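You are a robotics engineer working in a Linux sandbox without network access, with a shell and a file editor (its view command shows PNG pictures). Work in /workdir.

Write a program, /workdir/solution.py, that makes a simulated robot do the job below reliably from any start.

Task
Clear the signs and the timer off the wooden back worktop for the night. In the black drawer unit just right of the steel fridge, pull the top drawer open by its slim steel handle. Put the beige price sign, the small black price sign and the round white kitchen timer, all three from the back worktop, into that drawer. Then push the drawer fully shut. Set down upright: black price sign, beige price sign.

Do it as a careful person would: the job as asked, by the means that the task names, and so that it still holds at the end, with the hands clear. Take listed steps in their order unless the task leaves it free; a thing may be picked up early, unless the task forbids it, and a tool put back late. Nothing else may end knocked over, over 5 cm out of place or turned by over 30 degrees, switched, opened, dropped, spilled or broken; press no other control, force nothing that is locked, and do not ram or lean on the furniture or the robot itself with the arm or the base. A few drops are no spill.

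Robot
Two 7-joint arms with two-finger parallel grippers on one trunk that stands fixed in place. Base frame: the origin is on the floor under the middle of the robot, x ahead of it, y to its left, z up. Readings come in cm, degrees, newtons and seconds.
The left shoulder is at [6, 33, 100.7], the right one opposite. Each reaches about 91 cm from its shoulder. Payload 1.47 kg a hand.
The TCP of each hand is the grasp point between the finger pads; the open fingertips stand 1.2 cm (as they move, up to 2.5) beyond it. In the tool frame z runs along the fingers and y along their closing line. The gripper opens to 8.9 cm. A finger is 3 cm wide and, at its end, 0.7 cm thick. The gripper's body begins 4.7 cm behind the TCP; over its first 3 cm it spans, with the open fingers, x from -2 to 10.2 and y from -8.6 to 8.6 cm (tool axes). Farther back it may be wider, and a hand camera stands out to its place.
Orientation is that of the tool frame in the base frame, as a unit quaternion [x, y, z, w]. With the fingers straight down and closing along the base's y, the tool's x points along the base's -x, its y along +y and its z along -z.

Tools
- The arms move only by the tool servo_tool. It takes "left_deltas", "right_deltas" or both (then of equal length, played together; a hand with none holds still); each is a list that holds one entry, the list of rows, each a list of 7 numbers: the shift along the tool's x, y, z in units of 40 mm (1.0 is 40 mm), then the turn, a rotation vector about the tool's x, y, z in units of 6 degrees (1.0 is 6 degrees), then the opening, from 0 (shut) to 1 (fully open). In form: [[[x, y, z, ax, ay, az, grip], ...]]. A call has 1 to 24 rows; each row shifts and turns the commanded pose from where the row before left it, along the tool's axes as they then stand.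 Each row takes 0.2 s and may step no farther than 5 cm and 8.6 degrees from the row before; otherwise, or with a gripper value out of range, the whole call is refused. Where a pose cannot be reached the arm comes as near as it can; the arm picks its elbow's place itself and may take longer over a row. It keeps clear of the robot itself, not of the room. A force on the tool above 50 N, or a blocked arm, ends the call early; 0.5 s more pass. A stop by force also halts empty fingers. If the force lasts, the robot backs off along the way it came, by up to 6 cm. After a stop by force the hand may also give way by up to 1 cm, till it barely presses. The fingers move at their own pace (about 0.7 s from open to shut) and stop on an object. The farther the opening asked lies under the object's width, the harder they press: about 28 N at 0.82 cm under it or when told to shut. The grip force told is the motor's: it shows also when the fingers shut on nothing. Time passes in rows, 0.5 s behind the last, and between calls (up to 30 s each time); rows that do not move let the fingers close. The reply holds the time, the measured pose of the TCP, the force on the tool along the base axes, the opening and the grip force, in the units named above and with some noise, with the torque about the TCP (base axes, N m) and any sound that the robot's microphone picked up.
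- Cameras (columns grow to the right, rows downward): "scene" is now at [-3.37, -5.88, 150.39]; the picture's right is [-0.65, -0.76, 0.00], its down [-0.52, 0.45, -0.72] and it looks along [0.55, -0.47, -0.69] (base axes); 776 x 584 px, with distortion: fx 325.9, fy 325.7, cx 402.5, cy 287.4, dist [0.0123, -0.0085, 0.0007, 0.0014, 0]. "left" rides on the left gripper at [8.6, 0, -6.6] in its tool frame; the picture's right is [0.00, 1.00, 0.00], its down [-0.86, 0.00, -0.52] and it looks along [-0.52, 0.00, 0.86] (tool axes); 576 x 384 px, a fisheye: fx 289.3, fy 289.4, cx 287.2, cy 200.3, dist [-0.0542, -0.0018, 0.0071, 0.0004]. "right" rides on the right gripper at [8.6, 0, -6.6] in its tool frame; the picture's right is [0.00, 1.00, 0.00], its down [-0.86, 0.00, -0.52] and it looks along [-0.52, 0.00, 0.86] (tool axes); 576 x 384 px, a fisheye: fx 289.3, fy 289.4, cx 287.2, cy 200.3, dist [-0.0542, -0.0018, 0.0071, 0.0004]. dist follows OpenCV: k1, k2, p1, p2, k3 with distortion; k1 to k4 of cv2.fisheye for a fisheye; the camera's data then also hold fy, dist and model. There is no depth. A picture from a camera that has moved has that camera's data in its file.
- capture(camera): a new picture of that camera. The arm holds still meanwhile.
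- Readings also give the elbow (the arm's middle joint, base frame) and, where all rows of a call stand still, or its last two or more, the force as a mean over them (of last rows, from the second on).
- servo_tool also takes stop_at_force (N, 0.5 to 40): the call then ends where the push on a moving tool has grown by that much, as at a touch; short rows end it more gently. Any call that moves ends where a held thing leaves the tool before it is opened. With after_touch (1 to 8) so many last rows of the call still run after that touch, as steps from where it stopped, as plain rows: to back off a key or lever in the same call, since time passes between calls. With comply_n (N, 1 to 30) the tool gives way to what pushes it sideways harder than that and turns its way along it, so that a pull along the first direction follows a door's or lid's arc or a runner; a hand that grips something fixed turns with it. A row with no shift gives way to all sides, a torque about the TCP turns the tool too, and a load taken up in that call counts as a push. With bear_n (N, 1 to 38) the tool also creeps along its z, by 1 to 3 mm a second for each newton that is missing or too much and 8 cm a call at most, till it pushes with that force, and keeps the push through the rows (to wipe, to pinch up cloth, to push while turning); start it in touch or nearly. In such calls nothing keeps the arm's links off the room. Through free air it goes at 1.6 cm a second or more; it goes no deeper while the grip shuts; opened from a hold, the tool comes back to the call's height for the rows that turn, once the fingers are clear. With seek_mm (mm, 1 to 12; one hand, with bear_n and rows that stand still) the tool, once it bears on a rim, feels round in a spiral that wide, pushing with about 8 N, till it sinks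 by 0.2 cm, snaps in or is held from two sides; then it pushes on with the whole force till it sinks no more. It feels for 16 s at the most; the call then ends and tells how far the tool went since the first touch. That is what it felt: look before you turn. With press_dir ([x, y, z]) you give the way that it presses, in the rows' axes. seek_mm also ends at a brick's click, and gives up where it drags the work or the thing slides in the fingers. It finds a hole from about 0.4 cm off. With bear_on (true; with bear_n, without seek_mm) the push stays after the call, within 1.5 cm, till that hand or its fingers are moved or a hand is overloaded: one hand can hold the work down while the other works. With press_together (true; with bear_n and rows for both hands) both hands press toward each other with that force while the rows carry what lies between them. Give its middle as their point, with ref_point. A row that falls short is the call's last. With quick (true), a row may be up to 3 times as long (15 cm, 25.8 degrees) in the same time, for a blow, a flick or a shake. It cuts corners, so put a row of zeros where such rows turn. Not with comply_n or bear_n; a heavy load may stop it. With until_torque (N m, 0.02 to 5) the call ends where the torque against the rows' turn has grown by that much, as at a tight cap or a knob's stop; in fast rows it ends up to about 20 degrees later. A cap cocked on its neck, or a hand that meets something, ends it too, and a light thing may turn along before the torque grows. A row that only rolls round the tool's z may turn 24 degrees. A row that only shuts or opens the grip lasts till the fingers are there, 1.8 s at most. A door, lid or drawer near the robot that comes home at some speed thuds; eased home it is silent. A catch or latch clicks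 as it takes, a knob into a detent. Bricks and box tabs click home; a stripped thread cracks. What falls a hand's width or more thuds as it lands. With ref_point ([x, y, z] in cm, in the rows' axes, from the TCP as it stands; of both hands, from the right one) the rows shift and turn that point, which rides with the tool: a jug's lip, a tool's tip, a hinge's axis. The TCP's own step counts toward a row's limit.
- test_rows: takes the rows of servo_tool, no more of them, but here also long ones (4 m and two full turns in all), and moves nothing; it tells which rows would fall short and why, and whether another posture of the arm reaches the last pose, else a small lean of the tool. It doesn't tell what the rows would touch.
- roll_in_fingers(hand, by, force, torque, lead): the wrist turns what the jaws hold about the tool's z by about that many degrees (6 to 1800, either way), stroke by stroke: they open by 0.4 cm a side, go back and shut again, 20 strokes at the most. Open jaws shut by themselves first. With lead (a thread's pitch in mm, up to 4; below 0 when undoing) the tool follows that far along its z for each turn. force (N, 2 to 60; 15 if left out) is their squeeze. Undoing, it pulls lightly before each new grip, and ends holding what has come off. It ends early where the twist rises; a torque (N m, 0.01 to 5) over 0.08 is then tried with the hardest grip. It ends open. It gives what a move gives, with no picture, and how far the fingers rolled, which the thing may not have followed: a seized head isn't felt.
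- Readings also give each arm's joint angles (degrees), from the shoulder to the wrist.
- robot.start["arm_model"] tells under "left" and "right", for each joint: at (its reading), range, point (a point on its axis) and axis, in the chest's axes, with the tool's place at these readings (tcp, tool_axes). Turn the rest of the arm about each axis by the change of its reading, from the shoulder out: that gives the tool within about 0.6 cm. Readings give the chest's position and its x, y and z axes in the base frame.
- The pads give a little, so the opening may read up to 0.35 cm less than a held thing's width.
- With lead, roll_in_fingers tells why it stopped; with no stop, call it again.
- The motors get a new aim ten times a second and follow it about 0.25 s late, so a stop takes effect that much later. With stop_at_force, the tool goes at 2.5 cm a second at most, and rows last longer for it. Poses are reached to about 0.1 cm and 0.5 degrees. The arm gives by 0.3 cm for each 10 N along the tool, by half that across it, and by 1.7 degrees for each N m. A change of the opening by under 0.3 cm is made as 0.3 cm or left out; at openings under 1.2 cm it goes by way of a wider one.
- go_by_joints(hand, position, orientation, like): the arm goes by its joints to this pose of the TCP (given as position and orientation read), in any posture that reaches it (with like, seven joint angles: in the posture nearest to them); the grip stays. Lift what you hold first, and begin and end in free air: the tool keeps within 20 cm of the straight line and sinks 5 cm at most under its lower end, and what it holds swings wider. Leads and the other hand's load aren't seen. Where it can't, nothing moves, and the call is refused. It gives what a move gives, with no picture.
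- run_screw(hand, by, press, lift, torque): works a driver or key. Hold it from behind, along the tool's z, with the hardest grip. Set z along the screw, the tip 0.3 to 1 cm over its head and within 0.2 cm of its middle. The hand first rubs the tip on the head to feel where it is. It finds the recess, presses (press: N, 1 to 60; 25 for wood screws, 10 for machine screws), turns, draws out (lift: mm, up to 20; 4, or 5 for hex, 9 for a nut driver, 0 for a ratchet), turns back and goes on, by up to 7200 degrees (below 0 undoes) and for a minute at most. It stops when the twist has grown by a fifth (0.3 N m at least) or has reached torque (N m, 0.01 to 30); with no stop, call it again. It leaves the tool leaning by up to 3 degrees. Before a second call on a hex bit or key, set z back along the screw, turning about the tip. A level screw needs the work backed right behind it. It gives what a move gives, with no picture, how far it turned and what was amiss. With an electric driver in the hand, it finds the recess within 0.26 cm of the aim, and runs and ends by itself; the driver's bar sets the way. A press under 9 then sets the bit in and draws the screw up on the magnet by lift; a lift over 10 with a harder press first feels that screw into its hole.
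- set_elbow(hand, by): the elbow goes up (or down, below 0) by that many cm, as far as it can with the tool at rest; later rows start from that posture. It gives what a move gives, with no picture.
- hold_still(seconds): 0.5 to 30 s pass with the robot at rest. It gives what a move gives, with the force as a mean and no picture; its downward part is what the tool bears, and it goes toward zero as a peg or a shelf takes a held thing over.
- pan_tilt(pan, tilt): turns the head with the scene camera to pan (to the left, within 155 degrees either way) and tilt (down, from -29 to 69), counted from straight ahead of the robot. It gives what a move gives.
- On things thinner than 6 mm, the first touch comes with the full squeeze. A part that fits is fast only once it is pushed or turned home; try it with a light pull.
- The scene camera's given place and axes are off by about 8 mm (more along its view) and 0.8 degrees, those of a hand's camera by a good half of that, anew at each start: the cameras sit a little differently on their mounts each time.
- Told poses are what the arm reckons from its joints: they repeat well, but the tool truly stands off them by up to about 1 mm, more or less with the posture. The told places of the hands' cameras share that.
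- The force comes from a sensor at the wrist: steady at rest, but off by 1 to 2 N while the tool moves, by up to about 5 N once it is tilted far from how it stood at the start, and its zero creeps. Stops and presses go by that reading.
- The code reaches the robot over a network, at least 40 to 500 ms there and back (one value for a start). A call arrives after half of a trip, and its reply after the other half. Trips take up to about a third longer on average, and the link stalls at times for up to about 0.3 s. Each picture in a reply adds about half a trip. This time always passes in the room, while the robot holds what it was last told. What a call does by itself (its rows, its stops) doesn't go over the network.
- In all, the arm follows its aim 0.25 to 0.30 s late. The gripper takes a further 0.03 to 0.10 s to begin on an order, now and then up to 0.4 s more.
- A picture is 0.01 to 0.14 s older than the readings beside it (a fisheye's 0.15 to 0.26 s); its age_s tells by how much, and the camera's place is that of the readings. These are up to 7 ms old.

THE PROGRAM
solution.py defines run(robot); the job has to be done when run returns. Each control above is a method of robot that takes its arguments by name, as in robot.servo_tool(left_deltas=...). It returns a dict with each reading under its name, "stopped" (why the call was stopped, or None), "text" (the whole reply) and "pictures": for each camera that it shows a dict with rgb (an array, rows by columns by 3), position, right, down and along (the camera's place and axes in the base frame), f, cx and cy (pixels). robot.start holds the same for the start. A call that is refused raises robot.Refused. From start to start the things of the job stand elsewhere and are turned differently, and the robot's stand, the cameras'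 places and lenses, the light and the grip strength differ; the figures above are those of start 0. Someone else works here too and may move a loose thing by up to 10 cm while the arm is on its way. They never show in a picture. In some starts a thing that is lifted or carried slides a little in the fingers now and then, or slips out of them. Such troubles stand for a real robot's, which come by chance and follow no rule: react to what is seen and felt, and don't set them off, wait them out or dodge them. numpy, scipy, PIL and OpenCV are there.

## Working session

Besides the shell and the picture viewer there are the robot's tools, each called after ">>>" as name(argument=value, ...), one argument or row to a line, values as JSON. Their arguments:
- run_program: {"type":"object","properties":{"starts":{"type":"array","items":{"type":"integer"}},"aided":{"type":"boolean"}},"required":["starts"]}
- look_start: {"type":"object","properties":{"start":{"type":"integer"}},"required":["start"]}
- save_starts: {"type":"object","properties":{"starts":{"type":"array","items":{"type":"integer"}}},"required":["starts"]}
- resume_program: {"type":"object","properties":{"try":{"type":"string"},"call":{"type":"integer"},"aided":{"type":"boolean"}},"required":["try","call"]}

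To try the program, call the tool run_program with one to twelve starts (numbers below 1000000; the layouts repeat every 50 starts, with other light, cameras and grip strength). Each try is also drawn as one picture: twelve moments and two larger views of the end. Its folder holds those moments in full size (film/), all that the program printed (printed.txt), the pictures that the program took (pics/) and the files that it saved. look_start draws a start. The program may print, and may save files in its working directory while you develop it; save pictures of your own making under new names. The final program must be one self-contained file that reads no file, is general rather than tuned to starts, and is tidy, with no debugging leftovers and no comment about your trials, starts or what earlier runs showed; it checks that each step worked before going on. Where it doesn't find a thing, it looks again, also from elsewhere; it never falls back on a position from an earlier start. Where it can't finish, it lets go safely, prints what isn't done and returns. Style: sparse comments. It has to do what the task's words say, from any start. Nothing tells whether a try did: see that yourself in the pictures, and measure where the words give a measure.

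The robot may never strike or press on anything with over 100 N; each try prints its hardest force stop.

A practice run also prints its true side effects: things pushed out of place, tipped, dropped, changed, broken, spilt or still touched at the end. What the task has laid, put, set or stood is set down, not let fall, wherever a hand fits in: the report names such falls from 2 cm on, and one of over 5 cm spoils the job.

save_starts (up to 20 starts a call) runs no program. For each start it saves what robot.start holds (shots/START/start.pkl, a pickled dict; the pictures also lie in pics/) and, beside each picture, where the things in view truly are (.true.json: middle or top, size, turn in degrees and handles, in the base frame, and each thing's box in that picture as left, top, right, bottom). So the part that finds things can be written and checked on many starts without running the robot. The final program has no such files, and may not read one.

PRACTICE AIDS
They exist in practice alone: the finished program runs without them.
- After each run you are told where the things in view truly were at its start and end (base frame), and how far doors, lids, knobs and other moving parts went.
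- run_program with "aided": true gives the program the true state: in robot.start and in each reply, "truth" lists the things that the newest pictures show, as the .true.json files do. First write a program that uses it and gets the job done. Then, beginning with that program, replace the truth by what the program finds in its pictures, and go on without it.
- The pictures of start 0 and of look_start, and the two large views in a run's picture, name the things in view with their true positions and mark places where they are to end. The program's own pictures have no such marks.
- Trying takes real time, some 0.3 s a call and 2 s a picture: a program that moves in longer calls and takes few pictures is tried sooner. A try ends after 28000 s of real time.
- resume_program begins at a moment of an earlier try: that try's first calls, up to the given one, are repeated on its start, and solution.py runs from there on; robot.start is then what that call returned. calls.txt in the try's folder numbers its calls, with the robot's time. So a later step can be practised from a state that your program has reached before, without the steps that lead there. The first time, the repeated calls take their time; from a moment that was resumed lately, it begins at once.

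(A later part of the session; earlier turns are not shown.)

```bash
cd /workdir; cat src/c_vision.py; cat dev/data.py; cat dev/tc.py; cat dev/build.sh
```

```text
DIRECTIONS = 16
TUNE = [1.2, 0.006, 2.2]
CELL = 4


def find_edges(rgb):
    """For each direction, the thin, sharp edges that run that way; soft shadows and highlights are left out."""
    logs = np.log(rgb.astype(np.float32) + 24)
    grey = logs.mean(2, keepdims=True)
    channels = np.concatenate([grey, cv2.GaussianBlur(logs - grey, (0, 0), 0.7)], 2)
    y, x = np.mgrid[-6:7, -6:7]
    strengths, edges = [], []
    for angle in np.arange(DIRECTIONS) * np.pi / DIRECTIONS:
        c, s = np.cos(angle), np.sin(angle)
        along, across = x * c + y * s, y * c - x * s
        kernel = across * np.exp(-across ** 2 / 1.8 - along ** 2 / 16)
        strength = np.sqrt(cv2.transform(cv2.filter2D(channels, -1, 2 * kernel / np.abs(kernel).sum()) ** 2, np.ones((1, 4))))
        far, near, other_near, other_far = (
            cv2.warpAffine(strength, np.array([(1, 0, -s * d), (0, 1, c * d)]), grey.shape[1::-1]) for d in (-3, -1, 1, 3))
        grain = cv2.medianBlur(np.minimum(strength * 2000, 255).astype(np.uint8), 29) / 2000
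        ridge = strength - TUNE[0] * np.minimum(far, other_far)
        edges.append((strength >= np.maximum(near, other_near)) & (ridge > TUNE[1] + TUNE[2] * np.minimum(grain, 0.04)))
        strengths.append(strength)
    return np.array(edges) & (np.array(strengths) > 0.75 * np.max(strengths, 0))


class Picture:
    """The edges that a camera sees, and how far it sees before the robot or the furniture is in the way."""

    def __init__(self, data, offset=np.zeros(3)):
        axes = np.transpose([data['right'], data['down'], data['along']])
        self.camera = pose(data['position'], Rotation.from_matrix(axes).as_matrix()) @ pose(offset)
        self.rgb, self.f, self.middle = data['rgb'], data['f'], np.array([data['cx'], data['cy']])
        self.size = np.array(self.rgb.shape[1::-1])
        self.misses = np.array([cv2.distanceTransform((~edges).astype(np.uint8), cv2.DIST_L2, 3) * 4
                                for edges in find_edges(self.rgb)]).clip(0, 255).astype(np.uint8)
        angle, k = np.arccos(np.linspace(0, 1 - 1e-9, 4097)), data['dist']
        if data['model'] == 'fisheye':
            radius = angle * np.polyval([k[3], k[2], k[1], k[0], 1], angle ** 2)
        else:
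            tangent = np.tan(np.minimum(angle, 1.1))
            radius = tangent * np.polyval([k[4], k[1], k[0], 1], tangent ** 2)
        self.scale = (self.f * np.where(angle < 1.1, radius / np.sin(angle), 9)).astype(np.float32)
        cells = np.stack(np.meshgrid(*(np.arange(0, n, CELL) + CELL / 2 for n in self.size)), -1) - self.middle
        lean = np.interp(np.linalg.norm(cells, axis=2) / self.f, radius[angle < 1.1][::-1], angle[angle < 1.1][::-1])
        self.rays = np.dstack([unit(cells) * np.sin(lean)[..., None], np.cos(lean)]) @ self.camera[:3, :3].T
        self.depth = np.where(lean < 1.06, np.inf, 0)
        self.depth[[0, -1]] = self.depth[:, [0, -1]] = 0

    def hide_behind_balls(self, balls):
        for centre, r in zip(balls[:, :3] - self.camera[:3, 3], balls[:, 3]):
            if centre @ centre > (r + 1) ** 2:
                along = self.rays @ centre
                self.depth = np.minimum(self.depth, np.where(along > np.sqrt(centre @ centre - r * r), along - r, np.inf))

    def hide_behind_boxes(self, mount, solids):
        for solid in solids:
            view = inverse(solid.frame) @ mount
            faces = np.multiply.outer((-1, 1), solid.half) - (view @ self.camera)[:3, 3]
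            ends = faces[:, None, None] / (self.rays @ view[:3, :3].T + 1e-9)
            near, far = ends.min(0).max(-1), ends.max(0).min(-1)
            self.depth = np.minimum(self.depth, np.where((0 < near) & (near < far), near + 2.5, np.inf))

    def project(self, poses, points):
        """Columns, rows and distances of the points of things at these poses in the base frame."""
        view = (inverse(self.camera) @ poses).astype(np.float32)
        x, y, z = (view[:, i, :3] @ points.T.astype(np.float32) + view[:, i, 3:] for i in range(3))
        distance = np.sqrt(x * x + y * y + z * z)
        scale = self.scale[(np.maximum(z, 0) / distance * 4096).astype(np.int32)] / distance
        return x * scale + np.float32(self.middle[0]), y * scale + np.float32(self.middle[1]), distance

    def support(self, poses, outline, tolerance):
        """How much of the outline is in view, and how much of that lies on edges, within the tolerance."""
        (u, u2), (v, v2), (distance, _) = (np.split(a, 2, 1) for a in self.project(poses, np.concatenate(outline.swapaxes(0, 1))))
        du, dv = u2 - u, v2 - v
        u, v = (np.clip((a + b + 1) / 2, 0, n - 1).astype(np.int32) for a, b, n in zip((u, v), (u2, v2), self.size))
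        direction = np.rint(np.arctan2(dv, du) * (DIRECTIONS / np.pi)).astype(np.int32) % DIRECTIONS
        seen = np.sqrt(du * du + dv * dv) * (distance < self.depth[v // CELL, u // CELL])
        spread = (4 * tolerance * self.f / distance) ** 2 + 16
        match = np.exp(-0.5 * self.misses[direction, v, u].astype(np.float32) ** 2 / spread)
        return seen, match


def dashes(points, length):
    """The line through the points, cut into short pieces."""
    pieces = []
        cuts = np.linspace(a, b, 1 + max(1, round(np.linalg.norm(np.subtract(a, b)) / length)))
        pieces.append(np.stack([cuts[:-1], cuts[1:]], 1))
    return np.concatenate(pieces)


def handle_outline(out, height):
    bar = [[(-out + 0.4 * side, y, height + 0.4 * side) for y in (-10, 10)] for side in (-1, 1)]
    posts = [[(x - out, y, height) for x in (1, 4)] for y in (-8.5, -7.5, 7.5, 8.5)]
    return np.concatenate([dashes(line, 2) for line in bar + posts])


def counter_outline():
    lines = [[(0, -76.5, z), (0, 90, z)] for z in (88, WORKTOP)]
    lines += [[(4, y, 16), (4, y, 85)] for y in (-75.8, -24.2, 24.4)]
    lines += [[(2, 84, 5), (2, 84, 84), (2, 27, 84), (2, 27, 4), (2, 84, 4)], [(4, -75, 15), (4, 24, 15)],
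              [(4.7, -37.9, 135), (4.7, -37.9, 93), (58, -37.9, 93), (58, -37.6, 135)], [(1.3, -37.8, 103), (1.3, -37.8, 135)],
              [(7, 90, 98.2), (7, 43.8, 98.2), (30, 43.8, 98.2)], [(61, -37, WORKTOP), (61, 22, WORKTOP)]]
    handles = [handle_outline(0, HANDLE_HEIGHT - 14.6 * k) for k in (1, 2, 3)]
    return np.concatenate([dashes(line, 4) for line in lines] + handles)


def level(rows, z=0):
    """Poses from rows of x, y and yaw."""
    rows = np.asarray(rows, float)
    return shift(rows[..., 0], rows[..., 1], z) @ turn('z', rows[..., 2])


def evidence(pictures, poses, outline, tolerance, chance=0.35):
    """Pixels of the outline that lie on edges, beyond what chance gives."""
    total = np.zeros(len(poses))
    for part in np.array_split(np.arange(len(poses)), 1 + len(poses) * len(outline) // 50000):
        for picture in pictures:
            seen, match = picture.support(poses[part], outline, tolerance)
            total[part] += (seen * (match - chance)).sum(1)
    return total


def search(score, rows, step, tolerance, finest, count=160):
    """The best of the rows after climbing from the good ones in ever finer steps, and its score."""
    step = np.array(step, float)
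    moves = stack(*grid(*[(0, -1, 1) if s else (0,) for s in step]))
    values = score(rows, tolerance)
    for _ in range(8):
        order = np.argsort(-values)
        unlike = np.unique(np.round(rows[order] / np.where(step, 1.5 * step, 1)), axis=0, return_index=True)[1]
        rows = rows[order[np.sort(unlike)[:count]]]
        step, tolerance, count = 0.6 * step, max(0.7 * tolerance, finest), max(count // 2, 3)
        trials = rows[:, None] + moves * step
        values = score(trials.reshape(-1, len(step)), tolerance).reshape(len(rows), -1)
        rows, values = trials[np.arange(len(rows)), values.argmax(1)], values.max(1)
    return rows[values.argmax()], values.max()


def arc(radius, z, start=0, end=360, length=1.0):
    angle = np.radians(np.linspace(start, end, 1 + round(np.radians(end - start) * radius / length)))
    return dashes(stack(radius * np.cos(angle), radius * np.sin(angle), z), 2 * length)


def camera_offset(data, tool):
    """How far a hand camera sits off its told place, judged by where it sees the open fingers."""
    picture, pad = Picture(data), OPEN / 2
    edge = dashes([(-1.42, pad, -1.9), (-1.42, pad, 1.2), (1.46, pad, 1.2), (1.5, 5.16, 1.2), (1.5, 5.3, -1.7)], 0.4)
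    finger = np.concatenate([edge, apply(shift(1.5, 5.47, -3.3) @ turn('y', 90), arc(0.48, 0, length=0.35))])
    outline = np.concatenate([finger, finger * (1, -1, 1)])

    def score(rows, tolerance):
        return evidence([picture], pose(-rows @ picture.camera[:3, :3].T) @ tool, outline, tolerance) - 12 * (rows ** 2).sum(1)

    return search(score, stack(*grid(*[np.linspace(-1.5, 1.5, 11)] * 3)), (0.3, 0.3, 0.3), 0.15, 0.02, 60)
import sys,pickle,glob,time; sys.path[:0]=['/workdir/dev']
import numpy as np,cv2
from fake import module,Fake
np.set_printoptions(precision=2,suppress=True,linewidth=200)
M,g=module('a_geom.py','b_plan.py','c_vision.py','d_body.py','e_job.py','y_stub.py')
def run(name):
    f=glob.glob(f'/workdir/runs/{name}*/log.pkl')[0]; L=pickle.load(open(f,'rb'))
    for e in L: e['layout']=int(f.split('start')[1].split('/')[0])%50
    cf=f.replace('log.pkl','offs.pkl')
    try: offs=pickle.load(open(cf,'rb'))
    except Exception:
        offs={'scene':np.zeros(3)}
        for h in M.HANDS: offs[h]=np.median([M.camera_offset(pic(e),tool(e,h))[0] for e in L if e['cam']==h and e['label'] in ('start','survey')][:3],0)
        pickle.dump(offs,open(cf,'wb'))
    for e in L: e['offset']=offs[e['cam']]
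    return L
def tool(e,h): return M.pose(e['reading'][h+'_position'],M.Rotation.from_quat(e['reading'][h+'_orientation']).as_matrix())
RUNS=[r for r in [f.split('/')[-1] for p in ('022*','021*','012*','019*') for f in sorted(glob.glob('/workdir/runs/'+p))] if r!='012_start13']
def pic(e):
    d=dict(e['pic']); d['rgb']=cv2.imdecode(d.pop('png'),1); return d
def sheet(ims,cols,path='/tmp/sheet.png'):
    ims=list(ims)
    while len(ims)%cols: ims.append(ims[0]*0)
    cv2.imwrite(path,np.vstack([np.hstack(ims[i:i+cols]) for i in range(0,len(ims),cols)])[:,:,::-1])
_st={}
def start(layout):
    if layout not in _st:
        st=pickle.load(open(f'/workdir/shots/{layout}/start.pkl','rb')); _st[layout]={h:M.Arm(st,h) for h in M.HANDS}
    return _st[layout]
def balls(e):
    out=[]
    for h,a in start(e['layout']).items():
        r=e['reading']; c,rad=a.balls(np.array(r[h+'_joint angles'],float),r[h+'_grip_width']); n=len(a.link)
        T=M.pose(r[h+'_position'],M.Rotation.from_quat(r[h+'_orientation']).as_matrix()); gb=M.gripper_balls(r[h+'_grip_width'])
        out+=[np.column_stack([c[0,:n],rad[:n]-1]),np.column_stack([M.apply(T,gb[:,:3]),gb[:,3]-0.2])]
    return np.vstack(out)
def picture(e):
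    if 'P' not in e:
        e['P']=M.Picture(pic(e),e['offset']); e['P'].hide_behind_balls(balls(e))
    return e['P']
def truth(e,name):
    return g['true_pose'](name,e['known'][g['TRUE'][name]],e['mount'])
def draw(P,T,outline,im=None,col=(0,255,0),zoom=1):
    if im is None: im=cv2.resize(P.rgb,None,fx=zoom,fy=zoom,interpolation=cv2.INTER_CUBIC)
    u,v,d=P.project(T[None],outline.reshape(-1,3)); uv=(np.stack([u[0],v[0]],1)+.5)*zoom-.5
    for a,b in uv.reshape(-1,2,2):
        if np.abs(a-b).max()<200*zoom and np.abs(a).max()<2000*zoom: cv2.line(im,tuple((a*16).astype(int).tolist()),tuple((b*16).astype(int).tolist()),col,1,cv2.LINE_AA,4)
    return im
np.set_printoptions(precision=2,suppress=True,linewidth=200)
from data import *
from truth import load,frame
O=M.counter_outline()
for i in map(int,sys.argv[1:]):
    st,th=load(i); o,yaw=frame(th); true=M.inverse(M.pose((*o,0))@M.turn('z',yaw)); tr=M.placement(true)[[0,1,3]]
    e=dict(layout=i,reading=st); B=balls(e); Ps={c:M.Picture(d,B) for c,d in st['pictures'].items()}
    t=time.time(); out=[]
    for sel in (['scene'],['scene','left','right']):
        P=[Ps[c] for c in sel]
        def score(rows,tol): return M.evidence(P,M.inverse(M.level(rows)),O[::3] if tol>2 else O,tol,0.5)
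        rows=M.stack(*M.grid(np.arange(-80,-30,5),np.arange(-50,61,5),np.arange(-66,67,3)))
        row,v=M.search(score,rows,(5,5,3),3.0,1.0)
        sm=[p.support(M.inverse(M.level(row))[None],O,1.0) for p in P]
        out.append('%s v %.0f frac %s'%((row-tr).round(1),v,['%.2f'%((s*m).sum()/s.sum()) for s,m in sm]))
    print(i,tr.round(),*out,round(time.time()-t,1),flush=True)
#!/bin/bash
cd /workdir/src; cat "$@" > /workdir/solution.py; python3 -m py_compile /workdir/solution.py && wc -l /workdir/solution.py
python3 /workdir/dev/lint.py
```

```bash
cd /workdir; cat src/b_plan.py
```

```text
Grasp = namedtuple('Grasp', 'hand way path opening closing spans seat hold cost')
Carry = namedtuple('Carry', 'way end cost')
Touch = namedtuple('Touch', 'hand way path cost')
# How far its crest has sunk, in foot depths, when a fallen sign tips onto its foot.
SINK = {ON_BACK: 0.3, ON_FACE: 0.72}
RIGHTING_FORCE = {ON_BACK: 9, ON_FACE: 4}


def placed(p):
    """Poses from rows of x, y, z, yaw, rock and roll."""
    p = np.asarray(p, float)
    return pose(p[..., :3]) @ turn('z', p[..., 3]) @ turn('x', p[..., 4]) @ turn('y', p[..., 5])


def placement(T):
    return np.concatenate([T[:3, 3], Rotation.from_matrix(T[:3, :3]).as_euler('ZXY', degrees=True)])


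def sweep(keys, counts):
    legs = [np.linspace(a, b, n + 1, axis=1)[:, 1:] for a, b, n in zip(keys, keys[1:], counts)]
    return np.concatenate([keys[0][:, None]] + legs, 1)


def cheapest(cost, count):
    order = np.argsort(cost, kind='stable')[:count]
    return order[np.isfinite(cost[order])]


def postures(arm, ways, opening, solids, seeds=5):
    """Joint paths along the ways: the way that each follows, the paths, their costs."""
    index = np.nonzero(arm.within_reach(ways).all(1))[0]
    if not len(index):
        return index, np.zeros((0, ways.shape[1], 7)), np.zeros(0)
    q = arm.seeds(ways[index, 0], 3 * seeds)[:, ::3].reshape(-1, 7)
    index = np.repeat(index, seeds)
    path, good = arm.follow(ways[index], q)
    return index[good], path[good], path_cost(arm, path[good], opening, solids)


def path_cost(arm, path, opening, solids):
    gap = arm.clearance(path.reshape(-1, 7), opening, solids, hand=False)
    return tightness(gap.reshape(path.shape[:2]).min(1)) + awkwardness(path).max(1)


def sign_pinches(name, T, twists, rocks, arm):
    """Pinches on the plate's faces: the sign's and the tool's poses and the opening, stage by stage.

    Where the arm cannot line up with the plate, the closing fingers twist the sign
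    on the worktop or rock it over the edge of its foot, and the hand goes with it.
    """
    width, length, depth, lean = STANDS[name]
    along, down, slant, flip, twist, rock = grid(
        np.linspace(-1, 1, 5) * (width / 2 - 1), np.linspace(0.3, 0.38 * length, 4), np.arange(-75, 76, 12.5), (0, 180), twists, rocks)
    on_plate = shift(along, 0, length - down) @ turn('y', 180 + slant) @ turn('z', flip)
    x, z = grid(np.linspace(-1.2, 1.2, 5), np.linspace(-1.0, 2.2, 5))
    pad = apply(on_plate, stack(x, 0, z))
    cover = ((np.abs(pad[..., 0]) < width / 2) & (pad[..., 2] < length)).mean(1)
    hold = turn('x', -lean) @ on_plate
    part, heel = np.linspace(0, 1, 7)[:, None], depth * (rock < 0)
    stages = T @ shift(along, 1) @ turn('z', part * twist) @ shift(-along, heel - 1)
    stages = np.swapaxes(stages @ turn('x', part * rock) @ shift(y=-heel), 0, 1)
    off_middle = np.abs(along) / width * 2
    cost = (slant / 55) ** 2 + 0.6 * off_middle ** 2 + 2 * np.maximum(0.75 - cover, 0) + 0.8 * (down.max() - down)
    cost += np.hypot(twist, rock) / 7 + (twist / 22) ** 2 * off_middle
    keep = (cover > 0.55) & arm.within_reach(stages[:, -1] @ hold)
    stages, hold, cost, along = stages[keep], hold[keep], cost[keep], along[keep]

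    plates = stages @ turn('x', -lean)
    edge = (plates @ shift(along, 0, length)[:, None])[..., :3, 3]
    tools = pose(edge - edge[:, -1:]) @ (stages[:, -1] @ hold)[:, None]
    plates = inverse(tools) @ plates
    x, z = grid((-1.9, 0, 1.9), np.arange(-3.0, 2.6, 0.5))
    normal, origin = plates[..., None, :3, 1], plates[..., None, :3, 3]
    y = ((normal * (origin - stack(x, 0, z))).sum(-1)) / normal[..., 1]
    hit = (stack(x, y, z) - origin) @ plates[..., :3, :3]
    between = (np.abs(hit[..., 0]) < width / 2 + 0.3) & (hit[..., 2] < length + 0.3)
    low, high = np.where(between, y, 9).min(-1), np.where(between, y, -9).max(-1)
    cost[(high < low).any(1)] = np.inf
    return stages, tools @ shift(y=(low + high) / 2), high - low + 0.6, cost


def timer_pinches(T):
    heading, slant, back, height = grid(np.arange(0, 360, 10), np.arange(-70, 71, 10), (0, 0.6, 1.2), (2.3, 2.8, 3.3))
    tools = T @ shift(z=height) @ turn('z', heading) @ turn('y', 180 + slant) @ shift(z=-back)
    cost = (slant / 55) ** 2 + 0.5 * back + 0.5 * np.abs(height - 2.8)
    tools = np.repeat(tools[:, None], 3, 1)
    return np.broadcast_to(T, tools.shape), tools, np.full(tools.shape[:2], 7.0), cost


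def grasps(arm, hand, name, pinches, room, bases, others):
    """The pinches that the arm can make, each with its way in from free air."""
    stages, tools, spans, cost = pinches
    if not len(cost):
        return []
    T, walls, solids = stages[0, 0], room + others, room + bases + others
    up = (T @ turn('x', -STANDS[name][3]))[:3, 2] if name in STANDS else np.array([0, 0, 1.0])
    rise, back = np.array([5.5, 5.5, 5.5, 3.7, 1.8, 0]), np.array([5, 2.5, 0, 0, 0, 0])
    ways = np.concatenate([pose(rise[:, None] * up) @ tools[:, :1] @ shift(z=-back), tools[:, -1:]], 1)
    index = np.nonzero(arm.within_reach(ways).all(1) & np.isfinite(cost))[0]
    hold = inverse(stages[:, -1]) @ tools[:, -1]
    shut = gripper_balls(GRIP_WIDTHS[name])
    palm = ball_clearance(shut[-len(PALM_BALLS):], hold[index], thing_solids(name, np.eye(4))) + 1.0
    gap = np.minimum(ball_clearance(shut, tools[index, -1], solids), palm)
    index, gap = index[gap > 0], gap[gap > 0]
    swept = ball_clearance(thing_balls(name), stages[index, ::2], walls)
    gap = np.minimum(gap, np.where(swept < swept[:, :1] - 0.1, swept, 3).min(1))
    found = []
    for opening in OPENINGS[name]:
        fits = (gap > 0) & (spans[index, 0] < opening) & (spans[index, 0] > opening - 5)
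        some, balls = index[fits], gripper_balls(opening)
        around = np.minimum(ball_clearance(balls, ways[some, :-1], walls).min(1),
                            ball_clearance(balls, ways[some, -2], bases) * 3)
        inside = ball_clearance(balls[:-len(PALM_BALLS)], ways[some, :-1], thing_solids(name, T)).min(1)
        total = cost[some] + tightness(np.minimum(gap[fits], around)) + tightness(inside + 0.1) + 0.05 * opening
        best = cheapest(total, 480)
        best = np.concatenate([best[:100], best[100::5]])
        which, path, strain = postures(arm, ways[some[best], ::-1], opening, solids)
        total = total[best[which]] + strain
        for k in cheapest(total, 300):
            i = some[best[which[k]]]
            found.append(Grasp(hand, ways[i, :-1], path[k, ::-1], opening, tools[i], spans[i],
                               stages[i, -1], hold[i], total[k]))
    return found


def distinct(name, candidates, count):
    def differ(a, b):
        if name == TIMER:
            return np.abs(a.hold[2, :3] - b.hold[2, :3]).max() > 0.1
        return np.abs(a.path[-1] - b.path[-1])[3:].max() > 14

    chosen = []
    for grasp in sorted(candidates, key=lambda g: g.cost):
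        if all(grasp.hand != g.hand or differ(grasp, g) for g in chosen):
            chosen.append(grasp)
            if len(chosen) == count:
                break
    return chosen


def drawer_spots(name, out, reserved):
    x, y, yaw = grid(np.arange(9.5 - out, -2, 2.0), np.arange(-15, 16, 2.5), np.arange(-180, 180, 15))
    spots = stack(x, y, DRAWER_FLOOR, yaw, 0, 0)
    crowding = np.clip(1.5 - ball_clearance(thing_balls(name), placed(spots), reserved), 0, 2)
    return spots, 0.05 * (15 - np.abs(y)) + 2 * crowding


def worktop_spots(name, arms, tried):
    """Places near the front where a thing can be taken afresh from above."""
    x, y, yaw = grid((6.5, 10, 14, 18), np.arange(-27, 34, 4), np.arange(-180, 180, 15))
    costs = []
    for arm in arms.values():
        dx, dy = x - arm.shoulder[0], y - arm.shoulder[1]
        across = np.abs(np.sin(np.arctan2(dy, dx) - np.radians(yaw))) * (name in STANDS)
        costs.append(np.maximum(np.hypot(dx, dy) - 60, 0) * (0.15 + 0.4 * across))
    again = sum(np.maximum(14 - np.hypot(x - T[0, 3], y - T[1, 3]), 0) for T in tried)
    return stack(x, y, WORKTOP, yaw, 0, 0), np.min(costs, 0) + 0.2 * np.maximum(-18 - y, 0) + again


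def plan_carry(arm, q, name, seat, hold, spots, room, bases, others):
    """A way that keeps the thing low and over the worktop or the drawer, to one of the spots.

    Ways are rows of the tool's place and the thing's yaw, rock and roll.
    """
    width, release = GRIP_WIDTHS[name], RELEASES[name]
    walls, solids, wrist = room + others, room + bases + others, pose(R=hold[:3, :3])
    thing, shut = thing_balls(name), gripper_balls(width)
    ends, cost = spots
    gap = ball_clearance(thing, placed(ends), walls)
    ends, cost = ends[gap > 1.2], (cost + 0.5 * (3 - gap) ** 2)[gap > 1.2]
    tool = placed(ends) @ hold
    ends[:, :3] = tool[:, :3, 3]
    floor = ball_clearance(shut, tool, bases)
    gap = ball_clearance(gripper_balls(release), shift(z=np.array([0, 4, 8])) @ tool[:, None], walls).min(1)
    cost = cost + tightness(np.where((floor > -0.2) & arm.within_reach(shift(z=9) @ tool), gap - 0.5, -1))
    start = np.concatenate([(seat @ hold)[:3, 3], placement(seat)[3:]])
    swing = (ends[:, 3] - start[3] + 180) % 360 - 180
    ends, swing = np.tile(ends, (2, 1)), np.concatenate([swing, swing - 360 * np.sign(swing)])
    ends[:, 3] = start[3] + swing
    cost = np.tile(cost, 2) + np.abs(swing) / 150
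    best = np.concatenate([cheapest(np.where(np.round(swing / 30) == k, cost, np.inf), 60)[::4] for k in range(-8, 9)])
    if not len(best):
        return None
    ends, cost = ends[best], cost[best]
    direct = placed(sweep([np.tile(start, (len(ends), 1)), ends], [9])) @ wrist
    path, good = arm.follow(direct, np.tile(q, (len(ends), 1)))
    cost[good] += path_cost(arm, path[good, -1:], release, solids)
    best = cheapest(np.where(good, cost, np.inf), 30)[::3]
    if not len(best):
        return None

    pick, height, retreat, early, lane = grid(best, (0, 5.5, 10), (0, 8), (0, 0.6), (0, 1))
    ends, cost = ends[pick], cost[pick] + 0.25 * height + 0.03 * retreat
    first = np.tile(start, (len(pick), 1))
    lifted = first + (0, 0, 1.6, 0, 0, 0)
    raised, above = lifted.copy(), ends.copy()
    raised[:, :2] -= retreat[:, None] * (seat @ hold)[:2, 2]
    raised[:, 2] = above[:, 2] = max(WORKTOP + hold[2, 3], start[2]) + 1.8 + height
    via = raised + early[:, None] * (above - raised)
    via[:, 0] = np.minimum(raised[:, 0], np.maximum(ends[:, 0], 4))
    via[:, 1] = np.where(lane, ends[:, 1], np.clip(raised[:, 1], -15, 15))
    keys = [first, lifted, raised, via, above, ends]
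    fine = placed(sweep(keys, (1, 8, 22, 18, 10))) @ wrist
    gap = np.minimum(ball_clearance(thing, fine @ inverse(hold), walls), ball_clearance(shut, fine, walls))
    gap += np.maximum(1.2 - gap[:, :1], 0) * np.clip(1.5 - np.arange(gap.shape[1]) / 16, 0, 1)
    under = ball_clearance(thing, fine[:, 1:-4] @ inverse(hold), bases).min(1)
    cost = cost + tightness(np.where(under > 0.3, gap.min(1) - 0.6, -1))
    for best in np.split(cheapest(cost, len(cost)), [20, 70]):
        if len(best):
            ways = placed(sweep([key[best] for key in keys], (1, 3, 8, 8, 4))) @ wrist
            path, good = arm.follow(ways, np.tile(q, (len(best), 1)))
            total = np.where(good, cost[best], np.inf)
            total[good] += path_cost(arm, path[good], width, solids)
            for k in cheapest(total, 1):
                return Carry(ways[k], ways[k, -1] @ inverse(hold), total[k])
    return None


def plan_stroke(arms, start, goal, rooms):
    """The hold on the handle that takes the drawer farthest from `start` toward `goal`."""
    pitch, swing, side, flip = grid((15, 25, 35, 45, 55, 62), np.arange(-45, 46, 15), (-4, 0, 4), (0, 180))
    hold = shift(0, side, HANDLE_HEIGHT) @ turn('y', 90 + pitch) @ turn('z', 90) @ turn('y', swing) @ turn('z', flip)
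    hold = hold @ shift(z=-0.3)
    cost = ((pitch - 48) / 22) ** 2 + (swing / 40) ** 2 + 0.05 * np.abs(side)
    balls, retreat = gripper_balls(HANDLE_OPENING), shift(z=-np.array([7.0, 3.5, 0]))
    front = ball_clearance(balls, hold[:, None] @ retreat, drawer_solids(0)[:4]).min(1)
    for end in np.linspace(goal, start, 7)[:-1]:
        outs = np.linspace(start, end, 8)
        ways = np.concatenate([shift(-start) @ hold[:, None] @ retreat[:-1], shift(-outs) @ hold[:, None],
                               shift(-end) @ hold[:, None] @ retreat[1::-1]], 1)
        found = []
        for hand, arm in arms.items():
            solids = rooms[hand] + supports(0)
            tight = cost + tightness(np.minimum(front, ball_clearance(balls, ways, solids).min(1)))
            index = cheapest(tight, 300)
            which, path, strain = postures(arm, ways[index], HANDLE_OPENING, solids, 6)
            for k, out in ((1, start), (5, outs[3]), (9, end)):
                strain += tightness(arm.clearance(path[:, k], HANDLE_OPENING, drawer_solids(out), hand=False))
            total = tight[index[which]] + strain
            found += [(total[k], hand, ways[index[which[k]]], path[k], end) for k in cheapest(total, 5)]
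        for _, *stroke in sorted(found, key=lambda f: f[0]):
            yield stroke


def plan_touch(arms, frame, points, leans, overhang, rooms, own=()):
    """The cheapest way to lead the shut fingertips through the points; they reach `overhang` behind them."""
    lean, slant, roll = grid(leans, np.arange(-45, 46, 15), (0, 90, 180, 270))
    half = np.where(roll % 180, 1.5, 0.7)
    tip = shift(y=np.minimum(overhang - half, half - 0.45)) @ turn('x', lean) @ turn('y', 180 + slant) @ turn('z', roll)
    ways = frame @ pose(points) @ (tip @ shift(z=-FINGERTIP))[:, None]
    balls, found = gripper_balls(0), []
    cost = (slant / 35) ** 2 + ((lean - np.mean(leans)) / np.ptp(leans) * 2) ** 2 + 2 * np.maximum(overhang - 2 * half, 0)
    cost += tightness(ball_clearance(balls, ways[:, -2], own) + 2.0)
    for hand, arm in arms.items():
        total = cost + tightness(ball_clearance(balls, ways, rooms[hand]).min(1))
        best = cheapest(np.where(arm.within_reach(ways).all(1), total, np.inf), 40)
        which, path, strain = postures(arm, ways[best], 0, rooms[hand], 3)
        total = total[best[which]] + strain
        found += [Touch(hand, ways[best[which[k]]], path[k], total[k]) for k in cheapest(total, 1)]
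    return min(found, key=lambda touch: touch.cost, default=None)


def crest(name, attitude):
    """The highest edge of a fallen sign, in its level frame."""
    return apply(resting(name, attitude), [(0, STANDS[name][2] * (attitude == ON_FACE), 0)])[0]


def plan_righting(arms, name, attitude, frame, rooms):
    """Bearing on the crest of a fallen sign and drawing it away from the plate tips the sign onto its foot."""
    depth = STANDS[name][2]
    standing = frame @ (shift(y=-depth - 0.5) if attitude == ON_BACK else turn('z', 180))
    if ball_clearance(thing_balls(name), standing[None], rooms['left'])[0] < 0.8:
        return None
    end = (0, -depth - 0.5, -SINK[attitude] * depth)
    points = crest(name, attitude) + np.array([(0, 0, 9), (0, 0, 2), (0, 0, 0), end, (0, end[1] - 1, 9)])
    if attitude == ON_BACK:
        return plan_touch(arms, frame, points, (-10, 0, 10, 20), 0.9, rooms)
    return plan_touch(arms, frame, points, (-10, 0, 10, 20), 0.6 * depth, rooms, thing_solids(name, standing)[:1])


def plan_shove(arms, name, attitude, frame, rooms, places):
    """A drag that brings a fallen sign to the nearest place with room to right it."""
    moves = places - apply(frame, [(0, 2, 0)])[0] * (1, 1, 0) - (0, 0, frame[2, 3])
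    body = resting(name, attitude)
    gap = ball_clearance(thing_balls(name), pose(moves) @ frame @ body, rooms['left'])
    for move in moves[cheapest(np.linalg.norm(moves, axis=1) + 3 * tightness(gap - 1.0), 14)]:
        righting = np.linalg.norm(move) > 1.5 and plan_righting(arms, name, attitude, pose(move) @ frame, rooms)
        if righting and righting.cost < 6:
            move = move @ frame[:3, :3]
            _, length, _, lean = STANDS[name]
            on_crest = attitude == ON_BACK and move[1] > 0
            point = apply(body @ turn('x', -lean), [(0, 0, 0 if on_crest else 0.4 * length)])[0]
            steps = np.array([0.5 * move + (0, 0, 11), (0, 0, 2.5), (0, 0, 0), move, move + (0, 0, 11)])
            shove = plan_touch(arms, frame, point + steps, np.arange(-45, 46, 15), 0.8, rooms)
            if shove:
                return shove
    return None


def rest_posture(arm, partner, room):
    """A folded posture that leaves the other arm and the head's view free."""
    swing, lean, bend, wrist = grid(np.arange(-90, 91, 15), (-35, -20), (95, 120, 145), (25, 55, 90))
    q = stack(swing, lean, 0, bend, 0, wrist, 0)
    x, y, z = grid((-25, 0, 25), (-25, 0, 25), (85, 105, 125))
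    sources = [partner.shoulder, partner.shoulder + (0, 0, 25), apply(arm.mount, [(-3, 0, 150)])[0]]
    busy = np.concatenate([np.linspace(source, stack(x, y, z), 8).reshape(-1, 3) for source in sources])
    distance = cKDTree(busy).query(arm.balls(q, OPEN)[0][:, arm.link.tolist().index(3):])[0]
    gap = arm.clearance(q, OPEN, room)
    cost = np.maximum(32 - distance, 0).mean(1) + 0.5 * np.maximum(25 - distance.min(1), 0) + np.abs(swing) / 25
    return q[np.argmin(cost + tightness(gap - 1.2))]


def camera_poses(target, heading, pitch, distance, roll):
    """Tool poses from which the hand camera looks at the target."""
    camera = pose(target) @ turn('z', heading) @ turn('y', 90 + pitch) @ shift(z=-distance) @ turn('z', roll - 90)
    return camera @ turn('x', -6) @ inverse(HAND_CAMERA)
```

```bash
cd /workdir; cat src/d_body.py src/e_job.py
```

```text
class Body:
    """The robot, seen from the counter's frame."""

    def __init__(self, robot):
        self.robot, self.reading = robot, robot.start
        self.arms = {hand: Arm(robot.start, hand) for hand in HANDS}
        self.opening = dict.fromkeys(HANDS, OPEN)
        self.rng = np.random.default_rng(1)
        self.set_mount(np.eye(4))

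    def set_mount(self, mount):
        self.mount = mount
        for arm in self.arms.values():
            arm.mount = mount

    def tool(self, hand):
        R = Rotation.from_quat(self.reading[hand + '_orientation']).as_matrix()
        return self.mount @ pose(self.reading[hand + '_position'], R)

    def joints(self, hand):
        return np.array(self.reading[hand + '_joint angles'], float)

    def width(self, hand):
        return self.reading[hand + '_grip_width']

    def force(self, hand):
        return self.mount[:3, :3] @ self.reading[hand + '_wrist_force']

    def servo(self, hand, rows, **options):
        """Rows of shift, turn and opening; False if something stopped the arm."""
        self.opening[hand] = rows[-1][6]
        rows = np.array(rows) / (4, 4, 4, 6, 6, 6, OPEN)
        self.reading = self.robot.servo_tool(**{hand + '_deltas': [rows.tolist()]}, **options)
        if self.reading['stopped']: log('STOP', hand, self.reading['time_s'], self.tool(hand)[:3, 3], list(options), self.reading['stopped'][:90])
        return not self.reading['stopped']

    def move(self, hand, way, step=2.5, openings=None, **options):
        """Along straight lines through the poses; False if something stopped the arm."""
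        rows, now, opening = [], self.tool(hand), self.opening[hand]
        way = np.reshape(way, (-1, 4, 4))
        for target, wanted in zip(way, [opening] * len(way) if openings is None else openings):
            distance, angle = apart(now, target)
            count = max(1, int(np.ceil(max(distance / step, angle / 6.5) - 0.01)))
            spin = rotation_vector(inverse(now) @ target) / count
            R, each = now[:3, :3], (target - now)[:3, 3] / count
            for between in np.linspace(opening, wanted, count + 1)[1:]:
                rows.append([*(each @ R), *spin, between])
                R = R @ Rotation.from_rotvec(spin, degrees=True).as_matrix()
            now, opening = target, wanted
        parts = np.array_split(np.array(rows), int(np.ceil(len(rows) / 24)))
        return all(self.servo(hand, part, **options) for part in parts)

    def grip(self, hand, opening):
        self.servo(hand, [[0] * 6 + [opening]])
        return self.width(hand)

    def bearing(self, hand, direction, force, zero):
        """Options that keep the tool pushing that way with this force over the sensor's zero."""
        return {'bear_n': force + max(-float(zero @ direction), 0),
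                'press_dir': (np.array(direction) @ self.tool(hand)[:3, :3]).tolist()}

    def press(self, hand, direction, force, seconds, zero=np.zeros(3)):
        """Creep that way till the tool bears with this force; gives the push."""
        rows = [[0] * 6 + [self.opening[hand]]] * round(seconds * 5)
        self.servo(hand, rows, **self.bearing(hand, direction, force, zero))
        return (zero - self.force(hand)) @ direction

    def travel(self, hand, goal, solids):
        """By the joints through free air; False if no way is found."""
        for _ in range(3):
            chain = self.joint_route(hand, goal, solids)
            if not chain:
                return False
            if all(self.swing(hand, a, b) for a, b in zip(chain, chain[1:])):
                return True
        return False

    def joint_route(self, hand, goal, solids):
        arm, opening = self.arms[hand], self.opening[hand]
        ends = np.array([self.joints(hand), goal])
        at_ends = arm.gaps(ends, opening, solids)

        def free(q):
            needed = (at_ends - 0.3 + 0.05 * margin * joint_distance(q[:, None], ends)[..., None]).min(1)
            return np.all(arm.gaps(q, opening, solids) > np.minimum(needed, margin), 1)

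        for margin in (2.4, 1.0, 0.2):
            chain = at_ends[1].min() > -0.3 and route(*ends, free, self.rng)
            if chain:
                return chain
        return None

    def swing(self, hand, a, b):
        """One straight move of the joints; False if the arm stops or ends in another posture."""
        arm = self.arms[hand]
        tools = inverse(self.mount) @ arm.tool(np.linspace(a, b, 15))
        places = tools[:, :3, 3]
        bulge = np.linalg.norm(places - np.linspace(places[0], places[-1], 15), axis=1).max()
        if bulge < 13 and places[:, 2].min() > places[[0, -1], 2].min() - 3 and np.abs(a - b).max() < 150:
            try:
                self.reading = self.robot.go_by_joints(
                    hand=hand, position=places[-1].tolist(), like=b.tolist(),
                    orientation=Rotation.from_matrix(tools[-1, :3, :3]).as_quat().tolist())
                if self.reading['stopped']: log('STOP joints', hand, self.reading['time_s'], self.tool(hand)[:3, 3], a.round(), b.round(), self.joints(hand).round(), self.reading['stopped'][:90])
                wanted, got = arm.balls(np.array([b, self.joints(hand)]), 0)[0]
                if np.abs(wanted - got).max() > 2.5: log('POSTURE', hand, np.abs(wanted - got).max().round(), a.round(), b.round(), self.joints(hand).round(), self.reading['stopped'])
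                return not self.reading['stopped'] and np.abs(wanted - got).max() < 4
            except self.robot.Refused as e:
                log('REFUSED', hand, a.round(), b.round(), str(e)[:150])
                if joint_distance(a, b) < 25:
                    return self.move(hand, self.mount @ tools[2::3])
        return self.swing(hand, a, (a + b) / 2) and self.swing(hand, (a + b) / 2, b)


class Job:
    def __init__(self, robot):
        self.body = Body(robot)
        self.arms = self.body.arms
        self.things = {}
        self.out = self.wide = 0.0
        self.rests = {}
        self.parked = set()
        self.reserved = []
        self.staged = {name: [] for name in GRIP_WIDTHS}

    # The room.

    def fixtures(self):
        return [Solid(r) for r in FURNITURE] + [Solid(r, self.body.mount) for r in [PLATE] + MAST]

    def room(self, hand):
        other = OTHER[hand]
        q = self.body.joints(other) if other in self.parked else self.rests[other]
        return self.fixtures() + self.arms[other].solids(q, OPEN)

    def others(self, name=None):
        return [s for key, T in self.things.items() if key != name for s in thing_solids(key, T)]

    def everything(self, hand):
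        other = OTHER[hand]
        arm = self.arms[other].solids(self.body.joints(other), self.body.opening[other])
        return self.fixtures() + arm + supports(self.out) + drawer_solids(self.out) + self.others()

    # Free moves.

    def plan_rests(self):
        x, y = grid(np.linspace(PLATE[0], PLATE[1], 16), np.linspace(PLATE[2], PLATE[3], 47))
        plate = apply(self.body.mount, stack(x, y, 0))
        self.wide = min(29.0, 2.0 - plate[np.abs(plate[:, 1]) < 26, 0].max(initial=-99))
        solids = self.fixtures() + supports(self.wide) + drawer_solids(self.wide) + [Solid(CLUTTER)]
        self.rests = {hand: rest_posture(self.arms[hand], self.arms[OTHER[hand]], solids) for hand in HANDS}

    def park(self, hand):
        if hand not in self.parked and self.body.travel(hand, self.rests[hand], self.everything(hand)):
            self.parked.add(hand)
        return hand in self.parked

    def go(self, hand, q, opening=None):
        if not (self.park(OTHER[hand]) or self.park(hand) and self.park(OTHER[hand])):
            raise Failure('the idle arm finds no way to its rest')
        self.parked.discard(hand)
        if opening is not None and abs(opening - self.body.opening[hand]) > 0.1:
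            self.body.grip(hand, opening)
        return self.body.travel(hand, q, self.everything(hand))

    # The drawer.

    def slide(self, goal):
        body = self.body
        for _ in range(5):
            if abs(self.out - goal) < (2.5 if goal else 0.3):
                return
            rooms = {hand: self.room(hand) + self.others() for hand in HANDS}
            for hand, way, path, end in plan_stroke(self.arms, self.out, goal, rooms):
                if self.go(hand, path[0], HANDLE_OPENING):
                    break
            else:
                raise Failure('no arm reaches the handle')
            body.move(hand, way[0])
            self.note('handle', hand)
            if body.move(hand, way[2], stop_at_force=10) and 0.7 < body.grip(hand, 0) < 1.5:
                self.stroke(hand, way[2], end)
            body.grip(hand, HANDLE_OPENING)
            body.move(hand, body.tool(hand) @ shift(z=-7))
            self.note('let go', hand)
            self.measure_drawer(hand)
        raise Failure('the drawer does not go where it should')

    def stroke(self, hand, start, end):
        body, travel = self.body, self.out - end - (0 if end else 1.0)
        ease = (1 - np.cos(np.linspace(0, np.pi, 24)[1:])) / 2
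        body.move(hand, shift(ease * travel) @ start)
        log('stroke', body.force(hand), body.width(hand))
        if not end and body.width(hand) > 0.7:
            body.press(hand, (1, 0, 0), 14, 3.0)
            log('home', body.force(hand), body.width(hand))
        moved = body.tool(hand)[0, 3] - start[0, 3]
        for name, T in self.things.items():
            if in_drawer(T):
                self.things[name] = shift(moved) @ T
        self.out -= moved

    # The things.

    def plan(self, name, detour):
        """The best grasp and carry: straight into the drawer, or first to a handier place."""
        T, others, bases = self.things[name], self.others(name), supports(self.out)
        rooms = {hand: self.room(hand) + drawer_solids(self.out) for hand in HANDS}
        targets = ((drawer_spots(name, self.out, self.reserved * (name != TIMER)), 0),
                   (worktop_spots(name, self.arms, self.staged[name]), detour))
        best, least = None, np.inf
        for twists, rocks, floor in PINCH_KINDS[:1 if name == TIMER else None]:
            if least < floor:
                break
            found = []
            for hand, arm in self.arms.items():
                pinches = timer_pinches(T) if name == TIMER else sign_pinches(name, T, twists, rocks, arm)
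                found += grasps(arm, hand, name, pinches, rooms[hand], bases, others)
            for grasp in distinct(name, found, 8):
                for spots, extra in targets:
                    if grasp.cost + extra + 1.2 < least:
                        carry = plan_carry(self.arms[grasp.hand], grasp.path[-1], name, grasp.seat, grasp.hold,
                                           spots, rooms[grasp.hand], bases, others)
                        if carry and grasp.cost + 0.6 * carry.cost + extra < least:
                            best, least = (grasp, carry), grasp.cost + 0.6 * carry.cost + extra
        return best

    def reserve(self):
        """Keep the signs away from where the wide open hand is to leave the timer."""
        plan = self.plan(TIMER, np.inf)
        if plan:
            balls = gripper_balls(RELEASES[TIMER])
            self.reserved = thing_solids(TIMER, plan[1].end) + [
                Solid((0, 0, 0, 0, -r, 15), pose(c), r) for c, r in zip(apply(plan[1].way[-1], balls[:, :3]), balls[:, 3])]

    def holds(self, hand, name):
        return abs(self.body.width(hand) - GRIP_WIDTHS[name]) < (0.5 if name == TIMER else 0.2)

    def pick(self, name, grasp):
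        body, hand = self.body, grasp.hand
        if not self.go(hand, grasp.path[0], grasp.opening):
            return False
        body.move(hand, grasp.way[0])
        self.note('pre ' + name, hand)
        body.move(hand, grasp.way[2], step=1.5)
        self.note('near ' + name, hand)
        if body.move(hand, grasp.way[-1], stop_at_force=8):
            if grasp.spans[0] > 1 and name != TIMER:
                spans = np.maximum(np.minimum(grasp.spans, grasp.opening), 1.3)
                body.move(hand, grasp.closing[[0, 0, 0, 1, 2, 3, 4, 5, 6]], step=0.3,
                          openings=np.concatenate([np.linspace(grasp.opening, spans[0], 4)[1:], spans[1:]]))
                log('guided', body.force(hand), body.reading['stopped'])
            body.grip(hand, 0)
            log('pinch', body.width(hand), body.force(hand))
            self.note('pinch ' + name, hand)
            if self.holds(hand, name):
                return True
        body.grip(hand, grasp.opening)
        body.move(hand, grasp.way[::-1], step=1.5)
        return False

    def set_down(self, name, grasp, carry):
        body, hand = self.body, grasp.hand
        if not body.move(hand, carry.way[1:5], step=1.5) or not self.holds(hand, name):
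            log('LOST lifting', body.reading['stopped'], body.reading['text'][-200:])
            return False
        self.note('lift ' + name, hand)
        if not body.move(hand, carry.way[5:-4], step=1.8) or not self.holds(hand, name):
            log('LOST carrying', body.reading['stopped'], body.reading['text'][-200:])
            return False
        self.note('above ' + name, 'scene')
        zero = body.force(hand)
        drop = (body.tool(hand) - carry.way[-1])[2, 3]
        if drop > 3.5:
            body.move(hand, shift(z=3) @ carry.way[-1], stop_at_force=5)
            log('lowered', (body.tool(hand) - carry.way[-1])[:3, 3], body.force(hand) - zero, zero, body.reading['stopped'])
        for _ in range(3):
            if not self.holds(hand, name):
                log('LOST lowering', body.reading['stopped'], body.reading['text'][-200:])
                return False
            if body.press(hand, BELOW, 4, 3.0, zero) > 2:
                break
        log('down', (body.tool(hand) - carry.way[-1])[:3, 3], body.force(hand) - zero)
        body.grip(hand, RELEASES[name])
        self.things[name] = carry.end
        if not in_drawer(carry.end):
            self.staged[name].append(carry.end)
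        body.move(hand, shift(z=13 if in_drawer(carry.end) else 7.5) @ body.tool(hand), step=1.5)
        self.note('put ' + name, hand)
        return True

    def bear_on(self, touch, force):
        """Set the shut fingertips on the thing; gives the force sensor's zero, or None if they find nothing."""
        body, hand = self.body, touch.hand
        if not self.go(hand, touch.path[0], 0):
            return None
        if body.move(hand, touch.way[0]) and body.move(hand, touch.way[1], stop_at_force=6):
            zero = body.force(hand)
            if body.press(hand, BELOW, force, 3.0, zero) > force / 2:
                return zero
        body.move(hand, touch.way[0])
        return None

    def stand_up(self, name):
        body, (attitude, frame) = self.body, attitude_of(name, self.things[name])
        inside = in_drawer(frame)
        near = drawer_solids(self.out) + self.others(name) + [Solid(WORKTOP_SLAB)] * inside
        rooms = {hand: self.room(hand) + near for hand in HANDS}
        touch = plan_righting(self.arms, name, attitude, frame, rooms)
        if not touch or touch.cost > 7:
            x, y = grid(np.arange(11 - self.out, -3, 2.0) if inside else np.arange(7, 24, 3.0), np.arange(-14, 15, 3.5))
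            shove = plan_shove(self.arms, name, attitude, frame, rooms, stack(x, y, frame[2, 3]))
            if shove:
                log('shove', shove.hand, shove.cost, (shove.way[3] - shove.way[2])[:3, 3])
                zero = self.bear_on(shove, 6)
                if zero is not None:
                    move = (shove.way[3] - shove.way[2])[:3, 3]
                    body.move(shove.hand, pose(move) @ body.tool(shove.hand), step=0.5, **body.bearing(shove.hand, BELOW, 6, zero))
                    body.move(shove.hand, shift(z=11) @ body.tool(shove.hand))
                    self.things[name] = pose(move) @ self.things[name]
                return
        if not touch:
            raise Failure(f'no way to stand the {name} up')
        hand, depth = touch.hand, STANDS[name][2]
        log('right', attitude, hand, touch.cost, (inverse(frame) @ touch.way[2])[:3, :3].T.round(1).tolist())
        force = RIGHTING_FORCE[attitude]
        zero = self.bear_on(touch, force)
        if zero is not None:
            top = body.tool(hand)[2, 3]
            for _ in range(round(3 * depth) + 3):
                ahead = pose(-0.5 * frame[:3, 1]) @ body.tool(hand)
                if not body.move(hand, ahead, step=0.1, **body.bearing(hand, BELOW, force, zero)):
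                    break
                self.peek(name, hand, frame)
                if top - body.tool(hand)[2, 3] > SINK[attitude] * depth:
                    break
            body.move(hand, pose((0, 0, 10) - frame[:3, 1]) @ body.tool(hand), step=0.5)

    def put_away(self, name):
        for attempt in range(10):
            self.look_at(name)
            if attitude_of(name, self.things[name])[0] != UPRIGHT:
                self.stand_up(name)
                continue
            if in_drawer(self.things[name]):
                return
            plan = self.plan(name, 5 + 10 * attempt)
            if plan is None:
                raise Failure(f'no way to take the {name}')
            grasp, carry = plan
            log('plan', name, grasp.hand, round(grasp.cost, 1), grasp.opening, 'pitch', np.degrees(np.arcsin(-grasp.way[-1][2, 2])).round(),
                (placement(grasp.seat) - placement(self.things[name]) + 180)[3:5] % 360 - 180, round(carry.cost, 1), placement(carry.end)[:4])
            if self.pick(name, grasp) and not self.set_down(name, grasp, carry):
                self.note('lost ' + name, grasp.hand)
                self.note('lost ' + name, 'scene')
                self.body.move(grasp.hand, shift(z=8) @ self.body.tool(grasp.hand))
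        raise Failure(f'the {name} could not be put away')

    def view(self, target, heading, pitch, distance, hands=HANDS, spread=1.0):
        """Bring a hand camera to look at the target, about from this way; gives the hand."""
        h, p, d, roll = grid(np.arange(-45, 46, 15), (-20, -10, 0, 10), (0, 5, 11), (-40, 0, 40, 180))
        tools = camera_poses(target, heading + h, pitch + p, distance + d, roll)
        cost = ((h / 20) ** 2 + (p / 12) ** 2 + (d / 6) ** 2) / spread + np.abs(roll) / 80
        found = []
        for hand in hands:
            arm, solids = self.arms[hand], self.room(hand) + supports(self.out) + drawer_solids(self.out) + self.others()
            if len(self.things) < 5:
                solids.append(Solid(CLUTTER))
            gap = ball_clearance(gripper_balls(OPEN), tools, solids)
            total = np.where(arm.within_reach(tools), cost + tightness(gap - 1.5), np.inf)
            best = cheapest(total, 50)
            which, path, strain = postures(arm, tools[best, None], OPEN, solids, 3)
            total = total[best[which]] + 2 * strain + joint_distance(path[:, 0], self.body.joints(hand)) / 80
            found += [(total[k], hand, path[k, 0]) for k in cheapest(total, 2)]
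        for _, hand, q in sorted(found, key=lambda f: f[0]):
            if self.go(hand, q):
                return hand
        return None

    def run(self):
        self.find_counter()
        self.plan_rests()
        self.survey()
        self.slide(self.wide)
        self.reserve()
        for name in (BEIGE, BLACK, TIMER):
            self.put_away(name)
        self.slide(0)
        for hand in HANDS:
            self.park(hand)
```

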